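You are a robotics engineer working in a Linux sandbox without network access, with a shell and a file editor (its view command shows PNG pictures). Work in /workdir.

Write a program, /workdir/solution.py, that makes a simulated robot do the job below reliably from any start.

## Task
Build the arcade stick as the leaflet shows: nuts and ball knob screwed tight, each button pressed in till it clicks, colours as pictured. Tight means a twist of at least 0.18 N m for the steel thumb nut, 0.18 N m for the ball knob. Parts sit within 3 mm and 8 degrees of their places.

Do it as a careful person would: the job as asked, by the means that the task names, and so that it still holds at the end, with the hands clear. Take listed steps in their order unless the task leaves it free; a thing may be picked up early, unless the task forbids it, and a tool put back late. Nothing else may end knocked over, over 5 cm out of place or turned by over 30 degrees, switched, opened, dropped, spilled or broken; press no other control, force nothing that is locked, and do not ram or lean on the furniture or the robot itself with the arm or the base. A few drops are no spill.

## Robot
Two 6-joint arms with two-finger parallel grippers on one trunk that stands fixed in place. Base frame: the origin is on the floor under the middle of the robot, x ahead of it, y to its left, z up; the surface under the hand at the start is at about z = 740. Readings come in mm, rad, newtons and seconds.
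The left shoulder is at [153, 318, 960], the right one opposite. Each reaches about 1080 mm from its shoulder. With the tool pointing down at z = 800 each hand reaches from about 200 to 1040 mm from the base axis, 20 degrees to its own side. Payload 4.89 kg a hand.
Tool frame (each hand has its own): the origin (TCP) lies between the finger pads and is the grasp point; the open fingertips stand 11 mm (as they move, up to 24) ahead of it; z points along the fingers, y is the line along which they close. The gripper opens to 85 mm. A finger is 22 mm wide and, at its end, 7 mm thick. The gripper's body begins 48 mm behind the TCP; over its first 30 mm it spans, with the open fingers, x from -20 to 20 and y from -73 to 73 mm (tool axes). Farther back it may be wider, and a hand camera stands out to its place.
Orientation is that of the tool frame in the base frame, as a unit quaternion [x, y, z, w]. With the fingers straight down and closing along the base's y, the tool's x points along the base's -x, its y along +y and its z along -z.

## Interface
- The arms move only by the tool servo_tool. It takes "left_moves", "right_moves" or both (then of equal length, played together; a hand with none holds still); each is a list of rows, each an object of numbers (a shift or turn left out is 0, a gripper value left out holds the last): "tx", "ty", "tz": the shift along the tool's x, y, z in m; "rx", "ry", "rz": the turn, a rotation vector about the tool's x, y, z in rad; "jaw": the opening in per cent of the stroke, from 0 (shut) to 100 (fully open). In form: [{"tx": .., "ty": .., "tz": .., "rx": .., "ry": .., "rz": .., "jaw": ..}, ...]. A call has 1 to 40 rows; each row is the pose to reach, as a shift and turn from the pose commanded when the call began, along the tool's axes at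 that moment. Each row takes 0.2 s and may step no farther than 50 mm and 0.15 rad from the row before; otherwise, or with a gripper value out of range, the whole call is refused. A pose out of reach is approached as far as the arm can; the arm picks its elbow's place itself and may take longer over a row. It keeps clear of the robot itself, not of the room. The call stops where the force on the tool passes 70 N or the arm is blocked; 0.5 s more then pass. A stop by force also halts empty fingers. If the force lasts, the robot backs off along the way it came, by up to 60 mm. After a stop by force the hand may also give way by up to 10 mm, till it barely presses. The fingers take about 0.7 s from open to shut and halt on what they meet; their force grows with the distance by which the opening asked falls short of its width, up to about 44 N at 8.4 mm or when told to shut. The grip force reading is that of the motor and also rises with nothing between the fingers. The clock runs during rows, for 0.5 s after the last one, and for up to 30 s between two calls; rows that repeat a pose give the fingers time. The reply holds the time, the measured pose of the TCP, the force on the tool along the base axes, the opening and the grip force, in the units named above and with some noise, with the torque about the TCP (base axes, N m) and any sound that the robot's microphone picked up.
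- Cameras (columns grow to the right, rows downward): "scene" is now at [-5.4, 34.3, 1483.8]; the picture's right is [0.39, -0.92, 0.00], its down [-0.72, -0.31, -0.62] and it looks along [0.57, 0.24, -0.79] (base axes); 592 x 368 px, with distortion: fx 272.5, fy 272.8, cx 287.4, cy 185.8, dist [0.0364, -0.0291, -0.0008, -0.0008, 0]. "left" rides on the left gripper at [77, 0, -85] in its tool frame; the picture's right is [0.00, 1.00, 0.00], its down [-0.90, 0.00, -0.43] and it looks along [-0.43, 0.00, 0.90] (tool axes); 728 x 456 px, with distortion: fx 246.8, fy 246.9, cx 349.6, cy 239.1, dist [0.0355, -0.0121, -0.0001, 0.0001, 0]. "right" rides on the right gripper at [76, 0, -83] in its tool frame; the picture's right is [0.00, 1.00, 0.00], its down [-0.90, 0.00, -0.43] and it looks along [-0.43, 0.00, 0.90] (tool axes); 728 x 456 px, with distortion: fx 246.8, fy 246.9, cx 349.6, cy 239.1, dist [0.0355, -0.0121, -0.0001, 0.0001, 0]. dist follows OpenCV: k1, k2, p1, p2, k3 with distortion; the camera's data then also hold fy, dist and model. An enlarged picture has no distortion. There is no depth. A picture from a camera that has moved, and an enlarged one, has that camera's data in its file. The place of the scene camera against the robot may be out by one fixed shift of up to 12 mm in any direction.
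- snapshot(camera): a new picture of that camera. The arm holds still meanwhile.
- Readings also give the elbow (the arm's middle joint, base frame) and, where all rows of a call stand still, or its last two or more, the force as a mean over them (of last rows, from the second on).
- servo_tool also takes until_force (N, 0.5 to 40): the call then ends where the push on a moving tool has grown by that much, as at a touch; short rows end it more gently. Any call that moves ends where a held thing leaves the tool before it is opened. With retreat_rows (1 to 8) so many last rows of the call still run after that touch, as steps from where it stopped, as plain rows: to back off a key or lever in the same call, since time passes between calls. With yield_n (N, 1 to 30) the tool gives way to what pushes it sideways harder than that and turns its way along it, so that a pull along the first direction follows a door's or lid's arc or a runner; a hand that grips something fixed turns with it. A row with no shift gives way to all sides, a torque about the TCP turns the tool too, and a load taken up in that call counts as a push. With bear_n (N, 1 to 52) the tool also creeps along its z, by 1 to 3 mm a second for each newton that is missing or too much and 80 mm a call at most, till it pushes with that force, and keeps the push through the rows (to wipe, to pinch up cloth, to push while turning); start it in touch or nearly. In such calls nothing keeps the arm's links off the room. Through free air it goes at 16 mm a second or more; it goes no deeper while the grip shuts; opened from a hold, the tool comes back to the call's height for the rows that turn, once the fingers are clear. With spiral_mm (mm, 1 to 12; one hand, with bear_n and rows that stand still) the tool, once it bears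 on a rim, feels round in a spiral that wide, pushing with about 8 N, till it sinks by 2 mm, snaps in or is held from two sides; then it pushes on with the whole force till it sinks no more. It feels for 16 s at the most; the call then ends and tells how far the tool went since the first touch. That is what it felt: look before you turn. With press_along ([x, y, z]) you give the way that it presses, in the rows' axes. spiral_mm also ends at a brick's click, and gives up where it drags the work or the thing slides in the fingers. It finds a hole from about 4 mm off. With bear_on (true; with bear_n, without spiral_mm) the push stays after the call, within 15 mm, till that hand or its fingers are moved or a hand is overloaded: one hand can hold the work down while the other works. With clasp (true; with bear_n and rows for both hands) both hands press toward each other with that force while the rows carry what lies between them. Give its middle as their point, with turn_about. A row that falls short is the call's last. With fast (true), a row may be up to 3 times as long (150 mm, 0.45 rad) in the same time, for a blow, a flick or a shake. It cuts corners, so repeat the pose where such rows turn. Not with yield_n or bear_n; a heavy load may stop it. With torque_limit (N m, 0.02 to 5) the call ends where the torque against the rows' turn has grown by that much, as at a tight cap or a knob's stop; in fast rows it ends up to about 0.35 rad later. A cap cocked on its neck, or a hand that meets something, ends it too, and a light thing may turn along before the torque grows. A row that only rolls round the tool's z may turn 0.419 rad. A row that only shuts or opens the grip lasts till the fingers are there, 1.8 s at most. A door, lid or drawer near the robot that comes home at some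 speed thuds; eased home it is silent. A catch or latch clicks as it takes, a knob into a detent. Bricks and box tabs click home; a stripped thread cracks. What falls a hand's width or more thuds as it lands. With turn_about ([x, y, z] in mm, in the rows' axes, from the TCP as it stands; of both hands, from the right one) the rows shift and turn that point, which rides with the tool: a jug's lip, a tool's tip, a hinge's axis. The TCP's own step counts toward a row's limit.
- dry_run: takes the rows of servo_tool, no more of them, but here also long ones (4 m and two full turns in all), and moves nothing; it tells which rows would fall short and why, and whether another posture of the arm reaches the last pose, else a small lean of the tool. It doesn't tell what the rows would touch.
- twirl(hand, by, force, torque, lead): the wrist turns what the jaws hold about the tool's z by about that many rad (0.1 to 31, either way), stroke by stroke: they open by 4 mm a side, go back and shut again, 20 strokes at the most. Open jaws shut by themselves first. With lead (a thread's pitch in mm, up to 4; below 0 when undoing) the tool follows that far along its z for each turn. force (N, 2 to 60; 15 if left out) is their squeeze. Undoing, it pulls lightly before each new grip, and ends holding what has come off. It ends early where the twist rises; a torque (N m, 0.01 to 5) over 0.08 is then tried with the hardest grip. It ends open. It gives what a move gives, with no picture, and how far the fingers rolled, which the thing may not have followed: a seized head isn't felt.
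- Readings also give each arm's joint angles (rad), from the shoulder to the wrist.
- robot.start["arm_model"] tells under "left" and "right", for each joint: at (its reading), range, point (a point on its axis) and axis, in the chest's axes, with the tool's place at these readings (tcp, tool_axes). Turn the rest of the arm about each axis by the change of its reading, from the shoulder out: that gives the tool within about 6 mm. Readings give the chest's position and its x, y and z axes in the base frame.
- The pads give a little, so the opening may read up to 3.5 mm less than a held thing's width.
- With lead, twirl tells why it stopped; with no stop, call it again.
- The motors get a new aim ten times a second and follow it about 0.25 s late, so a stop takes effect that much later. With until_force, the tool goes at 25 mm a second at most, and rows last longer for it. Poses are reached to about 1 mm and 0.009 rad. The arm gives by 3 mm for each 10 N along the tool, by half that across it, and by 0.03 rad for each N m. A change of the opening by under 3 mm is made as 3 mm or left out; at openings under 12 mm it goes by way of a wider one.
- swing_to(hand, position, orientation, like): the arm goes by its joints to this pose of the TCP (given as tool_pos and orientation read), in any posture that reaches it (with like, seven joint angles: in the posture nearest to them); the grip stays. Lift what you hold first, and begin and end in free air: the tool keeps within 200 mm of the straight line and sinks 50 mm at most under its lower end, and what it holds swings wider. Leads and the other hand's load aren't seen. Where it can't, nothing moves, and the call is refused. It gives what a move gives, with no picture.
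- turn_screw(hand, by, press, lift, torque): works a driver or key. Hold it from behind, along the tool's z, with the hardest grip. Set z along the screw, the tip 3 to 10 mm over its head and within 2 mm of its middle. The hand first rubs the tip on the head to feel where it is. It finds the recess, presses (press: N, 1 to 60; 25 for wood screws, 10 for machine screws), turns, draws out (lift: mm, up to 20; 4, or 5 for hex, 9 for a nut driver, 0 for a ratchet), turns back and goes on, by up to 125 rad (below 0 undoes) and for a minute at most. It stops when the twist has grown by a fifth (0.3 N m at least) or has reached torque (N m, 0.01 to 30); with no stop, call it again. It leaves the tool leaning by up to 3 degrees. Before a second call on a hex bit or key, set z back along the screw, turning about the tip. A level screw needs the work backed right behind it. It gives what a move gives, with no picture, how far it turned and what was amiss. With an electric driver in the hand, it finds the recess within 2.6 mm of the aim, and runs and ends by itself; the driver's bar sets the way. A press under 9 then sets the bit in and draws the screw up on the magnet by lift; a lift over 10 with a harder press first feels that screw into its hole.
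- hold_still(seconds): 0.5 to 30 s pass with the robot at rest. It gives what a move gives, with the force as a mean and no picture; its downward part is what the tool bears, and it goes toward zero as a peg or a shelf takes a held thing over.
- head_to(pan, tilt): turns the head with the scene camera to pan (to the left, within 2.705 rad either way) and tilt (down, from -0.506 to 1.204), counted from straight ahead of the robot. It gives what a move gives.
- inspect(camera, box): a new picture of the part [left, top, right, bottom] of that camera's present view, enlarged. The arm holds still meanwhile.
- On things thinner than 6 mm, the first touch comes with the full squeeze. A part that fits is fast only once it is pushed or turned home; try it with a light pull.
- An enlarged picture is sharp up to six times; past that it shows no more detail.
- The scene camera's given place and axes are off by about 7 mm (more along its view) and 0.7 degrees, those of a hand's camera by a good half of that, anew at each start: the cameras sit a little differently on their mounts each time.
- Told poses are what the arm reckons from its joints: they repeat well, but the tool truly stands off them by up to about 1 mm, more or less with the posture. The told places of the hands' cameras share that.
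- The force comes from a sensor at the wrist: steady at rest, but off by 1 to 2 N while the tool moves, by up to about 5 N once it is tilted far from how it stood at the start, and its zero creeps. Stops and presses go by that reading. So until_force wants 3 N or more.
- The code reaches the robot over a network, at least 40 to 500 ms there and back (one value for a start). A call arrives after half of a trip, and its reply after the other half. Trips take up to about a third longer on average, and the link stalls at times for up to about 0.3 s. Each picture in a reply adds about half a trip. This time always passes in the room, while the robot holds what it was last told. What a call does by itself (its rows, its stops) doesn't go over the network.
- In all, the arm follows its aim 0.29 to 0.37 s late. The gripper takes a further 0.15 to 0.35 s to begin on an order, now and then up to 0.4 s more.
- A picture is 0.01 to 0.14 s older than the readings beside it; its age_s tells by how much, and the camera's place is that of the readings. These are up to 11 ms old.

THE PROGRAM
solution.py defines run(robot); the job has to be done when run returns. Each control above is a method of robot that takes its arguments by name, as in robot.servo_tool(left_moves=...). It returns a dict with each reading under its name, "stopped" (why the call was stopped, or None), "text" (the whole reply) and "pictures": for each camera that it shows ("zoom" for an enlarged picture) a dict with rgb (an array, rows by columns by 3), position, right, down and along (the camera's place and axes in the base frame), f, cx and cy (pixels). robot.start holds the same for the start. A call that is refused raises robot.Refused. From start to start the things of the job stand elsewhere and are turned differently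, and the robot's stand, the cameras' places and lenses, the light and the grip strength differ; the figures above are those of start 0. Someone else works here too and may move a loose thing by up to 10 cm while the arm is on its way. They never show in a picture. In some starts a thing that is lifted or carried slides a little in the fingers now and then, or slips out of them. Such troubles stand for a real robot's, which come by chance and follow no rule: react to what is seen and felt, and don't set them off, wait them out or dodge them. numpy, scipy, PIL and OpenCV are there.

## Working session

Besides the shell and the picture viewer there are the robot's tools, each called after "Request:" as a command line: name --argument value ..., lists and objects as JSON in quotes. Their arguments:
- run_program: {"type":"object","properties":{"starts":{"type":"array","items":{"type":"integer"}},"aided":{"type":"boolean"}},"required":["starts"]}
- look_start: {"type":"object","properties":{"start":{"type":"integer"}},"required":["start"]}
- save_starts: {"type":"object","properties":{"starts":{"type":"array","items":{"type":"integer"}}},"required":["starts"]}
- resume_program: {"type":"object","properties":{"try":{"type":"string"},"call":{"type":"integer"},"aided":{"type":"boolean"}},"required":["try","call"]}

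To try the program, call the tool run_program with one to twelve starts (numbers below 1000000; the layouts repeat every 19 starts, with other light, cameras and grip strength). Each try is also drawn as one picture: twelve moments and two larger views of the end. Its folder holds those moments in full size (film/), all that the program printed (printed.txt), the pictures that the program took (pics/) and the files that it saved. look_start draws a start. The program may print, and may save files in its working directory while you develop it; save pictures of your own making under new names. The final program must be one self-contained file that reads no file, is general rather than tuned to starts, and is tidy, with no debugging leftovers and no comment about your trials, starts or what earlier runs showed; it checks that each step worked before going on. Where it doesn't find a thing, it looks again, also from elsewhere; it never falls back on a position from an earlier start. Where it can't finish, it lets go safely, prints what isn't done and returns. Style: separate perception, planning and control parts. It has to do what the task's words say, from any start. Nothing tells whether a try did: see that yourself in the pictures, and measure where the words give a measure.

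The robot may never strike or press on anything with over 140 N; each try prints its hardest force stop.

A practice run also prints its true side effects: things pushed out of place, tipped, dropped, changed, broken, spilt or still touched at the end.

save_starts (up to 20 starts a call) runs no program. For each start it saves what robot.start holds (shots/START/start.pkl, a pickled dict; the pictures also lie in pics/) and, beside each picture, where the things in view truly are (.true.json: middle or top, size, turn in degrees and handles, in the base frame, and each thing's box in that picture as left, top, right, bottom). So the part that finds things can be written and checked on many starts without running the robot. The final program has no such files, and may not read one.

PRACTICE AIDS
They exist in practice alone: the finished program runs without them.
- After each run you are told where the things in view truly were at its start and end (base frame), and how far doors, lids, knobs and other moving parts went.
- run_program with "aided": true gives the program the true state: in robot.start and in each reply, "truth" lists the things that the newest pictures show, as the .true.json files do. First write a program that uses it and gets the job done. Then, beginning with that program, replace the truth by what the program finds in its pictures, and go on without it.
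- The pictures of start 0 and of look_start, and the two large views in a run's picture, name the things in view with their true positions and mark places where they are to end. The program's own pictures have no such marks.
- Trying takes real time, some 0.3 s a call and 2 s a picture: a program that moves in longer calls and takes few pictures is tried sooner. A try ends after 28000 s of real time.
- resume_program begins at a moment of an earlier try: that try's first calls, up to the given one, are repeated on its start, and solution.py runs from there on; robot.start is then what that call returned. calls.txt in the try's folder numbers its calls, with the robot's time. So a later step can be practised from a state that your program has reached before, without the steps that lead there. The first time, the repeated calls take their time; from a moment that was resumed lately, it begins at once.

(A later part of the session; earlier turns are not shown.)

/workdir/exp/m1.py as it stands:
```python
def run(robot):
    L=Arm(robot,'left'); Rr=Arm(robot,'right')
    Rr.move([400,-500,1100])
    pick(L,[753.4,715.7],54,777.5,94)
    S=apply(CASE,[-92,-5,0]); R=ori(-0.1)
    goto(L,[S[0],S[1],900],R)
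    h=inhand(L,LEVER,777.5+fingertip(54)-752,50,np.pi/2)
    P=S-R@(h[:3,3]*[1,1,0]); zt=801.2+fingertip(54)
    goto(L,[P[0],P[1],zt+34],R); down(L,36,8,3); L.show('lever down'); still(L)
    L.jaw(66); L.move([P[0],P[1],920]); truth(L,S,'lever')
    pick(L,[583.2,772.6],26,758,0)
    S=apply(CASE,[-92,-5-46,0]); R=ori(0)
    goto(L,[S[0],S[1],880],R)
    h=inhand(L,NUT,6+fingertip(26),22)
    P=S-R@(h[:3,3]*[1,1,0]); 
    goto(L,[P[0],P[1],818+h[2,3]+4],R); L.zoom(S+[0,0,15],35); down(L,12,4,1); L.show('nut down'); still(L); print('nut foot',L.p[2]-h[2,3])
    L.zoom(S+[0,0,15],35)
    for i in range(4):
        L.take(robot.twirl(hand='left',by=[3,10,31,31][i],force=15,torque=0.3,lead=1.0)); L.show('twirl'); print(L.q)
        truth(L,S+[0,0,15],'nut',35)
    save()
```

View /workdir/tmp/a.png

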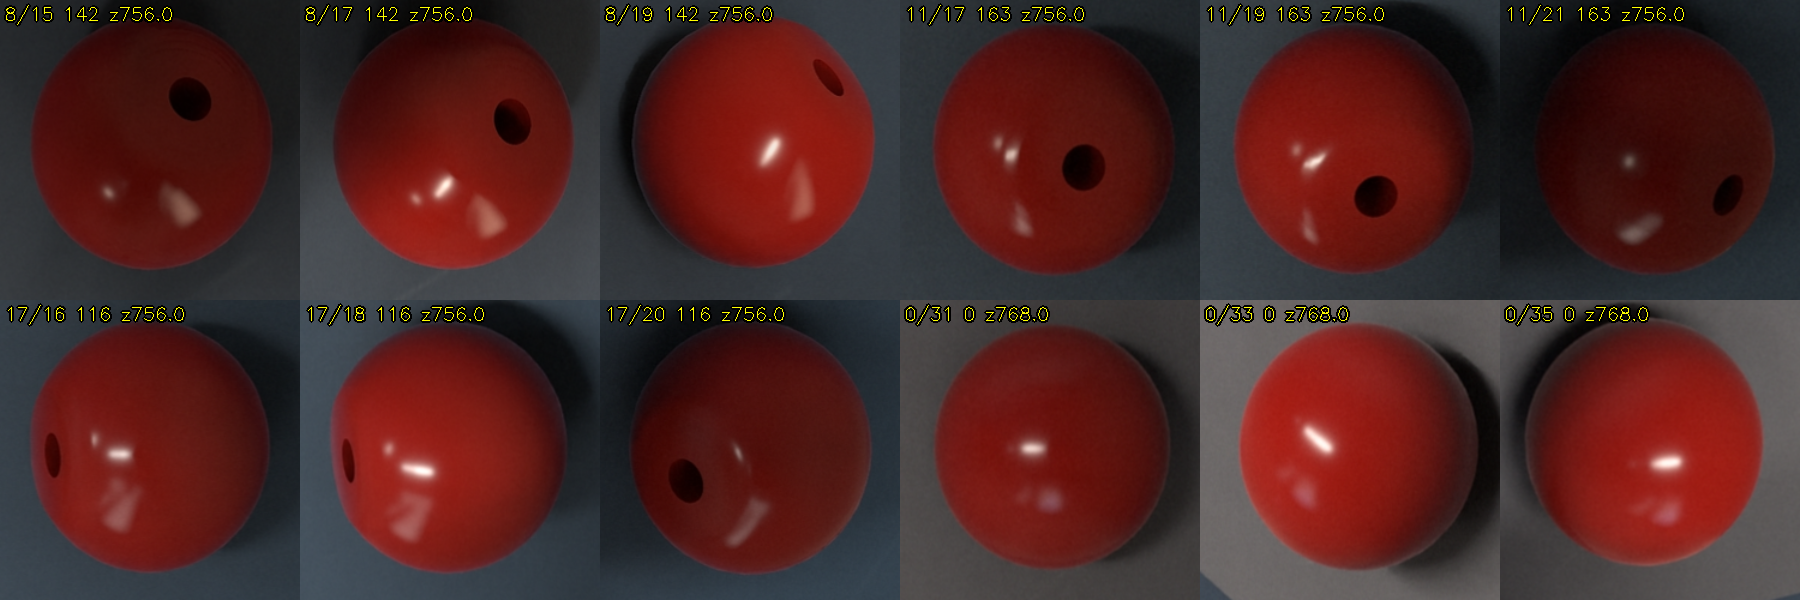

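```bash
cd /workdir && ls exp && for r in 007 008 009; do echo == $r; cut -c1-260 runs/${r}_start2/printed.txt | grep -v '^\s*$' | head -70; done
```

```text
base.py
base2.py
e1.py
e2.py
e3.py
e4.py
m0.py
m1.py
m2.py
== 007
lever grip t 25.2 p [752.5 716.  794.6] F [-0.4 -0.2  1. ] T [ 0.   -0.01  0.03] w 54.0 ff 22.3 stop None ["left joints allow a turn about the tool's z of: [4.014, -1.92]"]
lever held t 38.2 p [588.4 489.4 961.1] F [-0.2  0.2 -1.9] T [-0.04 -0.02  0.  ] w 54.0 ff 22.8 stop None ['left hand out of reach, approached as far as the arm can: row 1 (row 1: joint 6 at its end (1 is at the shoulder); short by 9.0 mm and 0.14 rad)', "left
nut grip t 71.8 p [582.9 773.2 781.3] F [-0.3  0.3  0.4] T [-0.06 -0.03  0.02] w 25.6 ff 17.7 stop None ["left joints allow a turn about the tool's z of: [2.094, -3.84]"]
nut held t 82.9 p [480.7 329.7 960. ] F [ 0.3  0.5 -0.7] T [-0.09  0.06  0.  ] w 25.6 ff 18.1 stop None ["left joints allow a turn about the tool's z of: [1.222, -4.712]"]
sleeve grip t 114.5 p [633.5 804.5 781.2] F [-0.1  0.   0.5] T [-0.01  0.    0.  ] w 14.8 ff 25.1 stop None ["left joints allow a turn about the tool's z of: [2.269, -3.84]"]
sleeve held t 125.7 p [480.5 330.4 960.2] F [-0.2  0.1  0. ] T [-0.03 -0.04 -0.01] w 14.8 ff 25.1 stop None ["left joints allow a turn about the tool's z of: [1.396, -4.712]"]
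washer grip t 158.7 p [621.1 669.5 783.9] F [-0.2  0.1  0.8] T [-0.02 -0.02  0.02] w 40.0 ff 18.3 stop None ["left joints allow a turn about the tool's z of: [2.269, -3.665]"]
washer held t 169.8 p [479.5 329.7 959.5] F [0.2 0.4 0. ] T [-0.06  0.04  0.02] w 40.0 ff 17.8 stop None ["left joints allow a turn about the tool's z of: [1.396, -4.712]"]
ball grip t 201.9 p [497.8 729.3 783.3] F [0.3 0.  0.5] T [-0.01  0.06  0.02] w 34.4 ff 17.3 stop None ["left joints allow a turn about the tool's z of: [2.094, -3.84]"]
ball held t 212.9 p [479.9 330.3 959.8] F [ 0.1  0.  -0.5] T [0.02 0.01 0.02] w 34.4 ff 17.8 stop None ["left joints allow a turn about the tool's z of: [1.222, -4.712]"]
green grip t 247.3 p [518.3 104.4 790.7] F [0.  0.2 0.4] T [-0.02  0.02  0.03] w 32.8 ff 21.2 stop None ["left joints allow a turn about the tool's z of: [3.316, -2.618]"]
green held t 258.6 p [480.2 329.7 960.6] F [0.  0.2 0.1] T [-0.05  0.01  0.02] w 32.8 ff 21.1 stop None ["left joints allow a turn about the tool's z of: [1.222, -4.712]"]
white grip t 290.1 p [585.9 179.9 792. ] F [-0.1  0.2  0.4] T [-0.04 -0.02  0.02] w 27.2 ff 18.0 stop None ["left joints allow a turn about the tool's z of: [3.142, -2.793]"]
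white held t 301.3 p [479.9 329.9 959.6] F [0.4 0.5 0.1] T [-0.09  0.05  0.01] w 27.2 ff 18.0 stop None ["left joints allow a turn about the tool's z of: [1.222, -4.712]"]
== 008
grip t 14.2 p [752.8 715.3 798. ] F [0.  0.9 2.2] T [-0.02  0.01  0.  ] w 54.0 ff 22.5 stop None []
inhand [-0.75  0.79 45.69] [ 0.01 -0.01 -1.  ] 0.513438696232356
lever down t 27.4 p [605.3 485.5 822.3] F [ 0.2  0.9 -1.5] T [ 0.02  0.01 -0.01] w 54.0 ff 22.3 stop stopped in row 12 (left hand): the force on the tool changed by as much as was asked; the commanded pose now lies on the row's line, as far along as the tool g
 t 28.7 p [605.7 485.5 822.3] F [-0.9  3.   0. ] T [-0.01  0.02 -0.08] w 54.0 ff 22.6 stop None []
[([611.0, 394.0, 785.0], -90.0, 0, [752.0, 818.0]), ([606.0, 486.0, 810.0], -90.0, 0, [774.0, 846.0])]
grip t 41.2 p [583.4 772.5 781. ] F [-0.2  0.4  0.3] T [-0.06 -0.02  0.02] w 25.6 ff 18.1 stop None []
inhand [ 0.6  -0.09 29.85] [-0.01  0.01 -1.  ] 0.5481897238672215
nut down t 53.8 p [561.3 485.9 841.2] F [0.1 0.3 0.3] T [-0.02 -0.02  0.02] w 25.2 ff 16.1 stop stopped in row 12 (left hand): the force on the tool changed by as much as was asked; the commanded pose now lies on the row's line, as far along as the tool got ["
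 t 55.1 p [561.3 485.9 841.2] F [-0.1  0.1  0.5] T [-0.02 -0.03  0.05] w 25.2 ff 17.6 stop None []
nut foot 811.3497968008074
twirl t 73.7 p [559.3 486.2 840.9] F [ 0.  -0.1  0.2] T [ 0.    0.01 -0.01] w 38.0 ff 0.0 stop None ['fingers rolled: 3.002', 'strokes: 3']
[-0.4   0.28  0.    2.11  2.39  1.57 -1.31]
[([611.0, 394.0, 785.0], -90.0, 0, [752.0, 818.0]), ([480.0, 533.0, 752.0], -56.0, 55, [735.0, 770.0]), ([560.0, 486.0, 819.0], 84.0, 0, [811.0, 826.0])]
twirl t 116.0 p [559.7 485.7 839.4] F [ 0.3  0.1 -0.2] T [-0.04  0.06  0.01] w 38.0 ff 0.1 stop None ['fingers rolled: 10.001', 'strokes: 4']
[-0.4   0.28  0.    2.12  2.41  1.57 -1.89]
[([611.0, 394.0, 785.0], -90.0, 0, [752.0, 818.0]), ([480.0, 533.0, 752.0], -56.0, 54, [735.0, 770.0]), ([560.0, 486.0, 817.0], -130.0, 0, [810.0, 825.0])]
twirl t 181.8 p [560.4 485.6 836.9] F [-0.1  0.3 -0.1] T [-0.06  0.    0.02] w 38.0 ff 0.0 stop None ['fingers rolled: 16.406', 'strokes: 6']
[-0.41  0.29  0.    2.11  2.39  1.56 -2.59]
[([611.0, 394.0, 785.0], -90.0, 0, [752.0, 818.0]), ([480.0, 533.0, 752.0], -56.0, 53, [735.0, 769.0]), ([560.0, 486.0, 815.0], 10.0, 0, [807.0, 822.0])]
twirl t 231.5 p [559.9 486.2 836. ] F [ 0.   0.1 -0.2] T [-0.03  0.01  0.  ] w 38.4 ff 0.1 stop the twist at the wrist rose to the torque asked for ['fingers rolled: 8.43', 'strokes: 5', 'stopped: the twist at the wrist rose to the torque asked for']
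[-0.41  0.29  0.    2.12  2.4   1.55 -0.73]
[([611.0, 394.0, 785.0], -90.0, 0, [752.0, 818.0]), ([480.0, 533.0, 752.0], -56.0, 52, [735.0, 769.0]), ([560.0, 486.0, 813.0], -123.0, 0, [806.0, 821.0])]
== 009
grip t 14.2 p [752.9 714.8 797.7] F [-0.1  0.1  1.1] T [-0.08  0.05  0.02] w 54.0 ff 22.3 stop None []
grip t 36.8 p [583.4 772.6 781.8] F [-0.3 -0.1  0.5] T [-0.04 -0.02  0.01] w 25.6 ff 22.0 stop None []
nut down t 48.2 p [560.4 486.2 842. ] F [-0.1  0.3  1. ] T [-0.05  0.    0.01] w 25.6 ff 21.1 stop stopped in row 12 (left hand): the force []
roll t 50.0 p [560.  485.8 841.8] F [-3.4 -0.9  0.8] T [-0.11 -0.02  0.04] w 25.6 ff 21.6 stop None []
[-0.4   0.28  0.    2.1   2.38  1.57 -1.9 ]
stroke 4.80 t 62.3 p [559.9 486.1 841.3] F [ 1.5  4.9 -0.2] T [0.07 0.01 0.02] w 25.2 ff 17.4 stop None []
stroke 4.80 t 73.5 p [559.7 485.9 840. ] F [-0.1 -0.2  0.3] T [ 0.04 -0.01  0.03] w 25.2 ff 16.4 stop None []
stroke 4.80 t 84.9 p [560.  486.2 839.8] F [-1.2  3.5  0.6] T [-0.07 -0.04  0.03] w 25.2 ff 16.2 stop None []
stroke 4.80 t 96.0 p [560.  486.2 838.8] F [ 0.  -0.2  0.4] T [ 0.05 -0.07  0.03] w 25.2 ff 15.9 stop None []
stroke 4.80 t 107.4 p [559.9 486.1 838.2] F [0.  0.1 0.2] T [ 0.   -0.02  0.04] w 25.2 ff 16.9 stop None []
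stroke 4.80 t 118.6 p [560.  486.1 837.3] F [-1.5  2.7  0. ] T [-0.06 -0.01  0.03] w 25.2 ff 16.0 stop None []
stroke 4.80 t 129.6 p [560.  486.2 836.6] F [-0.5  0.1  0. ] T [-0.06 -0.09  0.04] w 25.2 ff 16.9 stop None []
stroke 3.35 t 140.5 p [560.1 485.6 836.2] F [0.2 0.3 0.3] T [-0.01  0.01 -0.07] w 25.2 ff 17.0 stop stopped in row 10 (left hand): the torqu []
  slow q 0.515 [0.02 0.05 0.13] [0.1 0.2 0. ] 0
  slow q 0.463 [0.03 0.05 0.11] [ 0.1  0.2 -0.2] 0
  slow q 0.414 [0.02 0.14 0.1 ] [0.6 0.2 0.2] 0
  slow q 0.367 [-0.08 -0.05  0.08] [0.3 0.  0. ] 0
  slow q 0.312 [-0.05  0.07  0.05] [0.6 0.3 0.1] 0
  slow q 0.265 [-0.08  0.01  0.06] [-0.1  0.4  0.4] 0
  slow q 0.209 [-0.04 -0.03  0.01] [-0.2 -0.3  0.4] 0
  slow q 0.162 [-0.03  0.03  0.04] [-0.2 -0.1  0.2] 0
  slow q 0.115 [-0.1  -0.02  0.11] [ 0.   0.1 -0.2] 0
  slow q 0.066 [0.1  0.07 0.15] [ 0.2 -0.1  0.3] 0
[([611.0, 394.0, 785.0], -90.0, 0, [752.0, 818.0]), ([480.0, 533.0, 752.0], -56.0, 54, [735.0, 769.0]), ([560.0, 486.0, 813.0], -106.0, 0, [806.0, 821.0])]
grip t 175.7 p [632.9 803.5 782.3] F [ 0.1 -0.2  0.5] T [0.01 0.03 0.03] w 14.8 ff 26.1 stop None []
sleeve down t 189.4 p [606.4 486.3 851.1] F [0.3 0.3 0.3] T [-0.07  0.06  0.02] w 14.8 ff 25.8 stop None []
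[([611.0, 394.0, 785.0], -90.0, 0, [752.0, 818.0]), ([606.0, 486.0, 821.0], 157.0, 0, [806.0, 835.0])]
grip t 202.0 p [621.4 668.9 784.2] F [ 0.2 -0.1  0.5] T [0.   0.02 0.01] w 40.0 ff 17.9 stop None []
washer down t 215.3 p [606.9 485.4 828.6] F [0.1 0.2 0.8] T [-0.04 -0.02  0.03] w 40.0 ff 18.3 stop stopped in row 21 (left hand): the force []
[([611.0, 394.0, 785.0], -90.0, 0, [752.0, 818.0]), ([606.0, 486.0, 807.0], -90.0, 0, [806.0, 809.0])]
grip t 226.9 p [498.4 728.9 782.4] F [-0.1 -0.1  0.5] T [-0.02  0.    0.02] w 34.4 ff 17.2 stop None []
ball down t 237.8 p [606.6 486.3 871.8] F [0.  0.1 0.3] T [-0.05  0.    0.03] w 34.4 ff 17.5 stop stopped in row 9 (left hand): the force  []
roll t 239.9 p [606.2 485.9 871.6] F [-0.2  0.2  0.4] T [-0.06  0.06  0.05] w 34.4 ff 17.5 stop None []
stroke 4.80 t 251.3 p [605.9 486.4 871.2] F [0.3 0.2 0. ] T [-0.01 -0.03  0.05] w 34.4 ff 16.1 stop None []
stroke 4.79 t 263.4 p [606.3 486.7 870.6] F [ 0.2  6.2 -0.1] T [0.   0.   0.05] w 34.8 ff 17.2 stop None []
stroke 4.80 t 275.4 p [606.3 486.9 869.5] F [1.8 5.2 0.3] T [0.07 0.1  0.06] w 34.4 ff 16.9 stop None []
stroke 4.80 t 287.0 p [606.  486.5 868.8] F [-1.2  2.7  0. ] T [-0.04  0.07  0.04] w 34.0 ff 18.2 stop None []
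stroke 4.79 t 298.6 p [605.7 485.7 867.9] F [-0.1  0.6 -0.1] T [-0.04  0.06  0.05] w 33.6 ff 16.7 stop None []
stroke 4.80 t 310.8 p [606.1 486.1 867.2] F [-2.4  2.7  0.1] T [-0.06 -0.04  0.03] w 34.0 ff 17.7 stop None []
stroke 4.80 t 321.8 p [606.1 486.3 866.6] F [-0.8  2.8 -0.2] T [-0.06  0.03  0.05] w 34.4 ff 16.3 stop None []
stroke 3.14 t 332.2 p [606.5 486.  866.4] F [0.2 0.2 0.6] T [-0.02  0.03 -0.01] w 33.6 ff 20.5 stop stopped in row 10 (left hand): the torqu []
  slow q 0.784 [0.   0.11 0.3 ] [ 0.6 -0.1  0. ] 0
  slow q 0.738 [-0.02  0.05  0.26] [0.5 0.6 0.1] 0
  slow q 0.684 [-0.04  0.06  0.27] [-0.2  0.2  0.3] 0
  slow q 0.635 [-0.09 -0.01  0.26] [ 0.1  0.3 -0.4] 0
  slow q 0.585 [-0.09  0.06  0.2 ] [0.1 0.5 0.4] 0
  slow q 0.536 [-0.01  0.06  0.17] [0.6 0.3 0.1] 0
  slow q 0.485 [0.   0.07 0.14] [0.6 0.3 0.3] 0
  slow q 0.433 [-0.09 -0.01  0.09] [ 0.6  0.  -0.1] 0
  slow q 0.382 [-0.06  0.    0.1 ] [0.4 0.5 0.1] 0
  slow q 0.330 [0.07 0.09 0.13] [ 0.5  0.  -0.1] 0
[([611.0, 394.0, 785.0], -90.0, 0, [752.0, 818.0]), ([606.0, 486.0, 852.0], 24.0, 0, [835.0, 868.0])]
grip t 366.8 p [586.  179.8 792.5] F [0.4 0.2 0. ] T [-0.04  0.06  0.03] w 27.2 ff 18.6 stop None []
button down t 377.9 p [676.6 356.7 839.2] F [ 0.2  0.2 -0.1] T [-0.05  0.02  0.02] w 27.2 ff 18.2 stop stopped in row 6 (left hand): the force  []
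 t 379.1 p [676.6 356.8 839.4] F [0.1 0.4 0. ] T [-0.07  0.03  0.02] w 27.2 ff 17.6 stop None []
foot -2.080000000000041
[([611.0, 394.0, 785.0], -90.0, 0, [752.0, 818.0]), ([677.0, 357.0, 798.0], -10.0, 0, [783.0, 812.0])]
touch t 390.6 p [677.3 356.2 836.2] F [0.3 0.1 1.3] T [-0.04  0.05  0.02] w 0.0 ff 36.4 stop stopped in row 16 (left hand): the force []
 press t 392.0 p [677.4 356.1 836.1] F [0.1 0.  3.1] T [-0.01  0.02  0.02] w 0.0 ff 36.6 stop None []
 press t 393.4 p [677.5 356.1 836.1] F [-0.4  0.   5.3] T [-0.01  0.03  0.03] w 0.0 ff 37.1 stop None []
 press t 394.7 p [677.4 355.9 836.1] F [0.9 0.8 7. ] T [-0.01  0.03  0.02] w 0.0 ff 36.9 stop None []
 press t 396.1 p [677.4 356.2 836. ] F [-0.4 -1.3  9.5] T [-0.06  0.02  0.03] w 0.0 ff 37.0 stop None []
 press t 397.4 p [677.5 356.2 836. ] F [ 0.   0.9 11.6] T [-0.01  0.02  0.02] w 0.0 ff 36.9 stop None []
 press t 398.8 p [677.8 356.1 835.9] F [-2.4  0.1 14.2] T [-0.02  0.08  0.03] w 0.0 ff 36.8 stop None []
 press t 400.1 p [677.6 356.3 835.9] F [ 0.  -0.4 15.9] T [-0.07  0.04  0.03] w 0.0 ff 36.8 stop None []
 press t 401.5 p [677.7 356.2 835.9] F [-1.5  0.7 18.3] T [0.01 0.08 0.03] w 0.0 ff 36.9 stop None []
 press t 402.8 p [677.6 356.3 835.8] F [-1.  -0.7 20.4] T [-0.05  0.05  0.03] w 0.0 ff 36.7 stop None []
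 press t 404.2 p [677.7 356.2 835.8] F [-2.8  0.8 22.7] T [0.   0.09 0.03] w 0.0 ff 36.3 stop None []
 press t 405.6 p [677.7 356.3 835.8] F [-2.  -0.7 24.7] T [-0.04  0.08  0.03] w 0.0 ff 37.1 stop None []
 press t 406.9 p [677.8 356.2 835.7] F [-3.9  0.9 27.1] T [0.01 0.14 0.04] w 0.0 ff 37.2 stop None []
```

```bash
cd /workdir && grep -n -i -E "heard|snap" runs/009_start2/printed.txt | cut -c1-300 | head; sed -n '70,200p' runs/009_start2/printed.txt | cut -c1-200 | grep -v ' press t' | head -30; python3 - <<'E'
import pickle
r=pickle.load(open('runs/010_start7/rec.pkl','rb')); c=r['calls'][5]; print(c[0],c[2].keys()); print(c[2]['text'])
E
cat runs/010_start7/printed.txt; grep -n "twirl" exp/m1.py exp/m2.py exp/m0.py | cut -c1-220
```

```text
73: press t 411.1 p [677.4 356.3 834.9] F [-5.3 -1.  32. ] T [-0.02  0.18  0.04] w 0.0 ff 37.2 stop None ['heard: snap']
[([611.0, 394.0, 785.0], -90.0, 0, [752.0, 818.0]), ([677.0, 357.0, 797.0], -10.0, 0, [782.0, 811.0])]
grip t 425.6 p [519.3 103.4 791.7] F [-0.1  0.4  0.5] T [-0.08  0.01  0.03] w 32.8 ff 20.8 stop None []
button down t 436.8 p [622.2 274.5 840.1] F [-0.1  0.2  0.4] T [-0.05  0.    0.02] w 32.8 ff 20.6 stop stopped in row 5 (left hand): the force  []
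 t 438.1 p [622.2 274.4 840.1] F [-0.1  0.1  0. ] T [-0.05  0.01  0.02] w 32.8 ff 20.6 stop None []
foot -0.8799999999999955
[([611.0, 394.0, 785.0], -90.0, 0, [752.0, 818.0]), ([621.0, 277.0, 810.0], -24.0, 13, [791.0, 829.0]), ([731.0, 516.0, 766.0], -159.0, 0, [752.0, 781.0])]
touch t 447.4 p [621.4 275.2 850.3] F [0.3 0.1 1.7] T [-0.04  0.03  0.  ] w 0.0 ff 36.8 stop stopped in row 3 (left hand): the force  []
[([611.0, 394.0, 785.0], -90.0, 0, [752.0, 818.0]), ([621.0, 275.0, 798.0], -26.0, 0, [783.0, 812.0]), ([731.0, 516.0, 766.0], -159.0, 0, [752.0, 781.0])]
servo_tool dict_keys(['stopped', 'text', 'clock', 'left_tool_pos', 'left_orientation', 'left_wrist_force', 'left_ft_torque', 'left_grip_width', 'left_finger_force', 'left_joint angles', 'left_elbow', 'right_tool_pos', 'right_orientation', 'right_wrist_force', 'right_ft_torque', 'right_grip_width', 'right_finger_force', 'right_joint angles', 'right_elbow', "left joints allow a turn about the tool's z of", 'chest position', 'chest axes', 'head pan, tilt'])
clock: 13.0
left_tool_pos: [632.3, 362.3, 993.6]
left_orientation: [0.5, 0.866, -0.001, -0.001]
left_wrist_force: [0.0, 0.6, -0.6]
left_ft_torque: [-0.08, -0.01, 0.01]
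left_grip_width: 60.4
left_finger_force: 0.1
left_joint angles: [-0.134, 0.22, 0.0, 1.712, 1.93, 1.571, -1.182]
left_elbow: [153.1, 425.9, 1375.0]
right_tool_pos: [399.8, -510.0, 1110.3]
right_orientation: [0.0, 1.0, 0.0, 0.0]
right_wrist_force: [0.4, -0.1, 0.3]
right_ft_torque: [0.01, 0.02, 0.02]
right_grip_width: 85.2
right_finger_force: 0.1
right_joint angles: [-0.649, -0.405, 0.0, 1.97, 1.567, 1.571, -0.649]
right_elbow: [-69.0, -312.9, 1351.0]
left joints allow a turn about the tool's z of: [1.745, -4.189]
chest position: [-0.1, 0.0, 960.1]
chest axes: [[1.0, 0.0, 0.0], [0.0, 1.0, 0.0], [0.0, 0.0, 1.0]]
head pan, tilt: [0.48, 0.867]
[25 s, call 15, pic 7] fix [-0.8 -4.1 -1.7] [-2.9  1.4 -8.3] case [611.3 393.4 801.6]
[53 s, call 34, pic 16] 8 views 15 parts
[81 s, call 64, pic 36] yellow arcade button there is no clear path for the hand
[112 s, call 100, pic 60] done
exp/m1.py:19:        L.take(robot.twirl(hand='left',by=[3,10,31,31][i],force=15,torque=0.3,lead=1.0)); L.show('twirl'); print(L.q)
```

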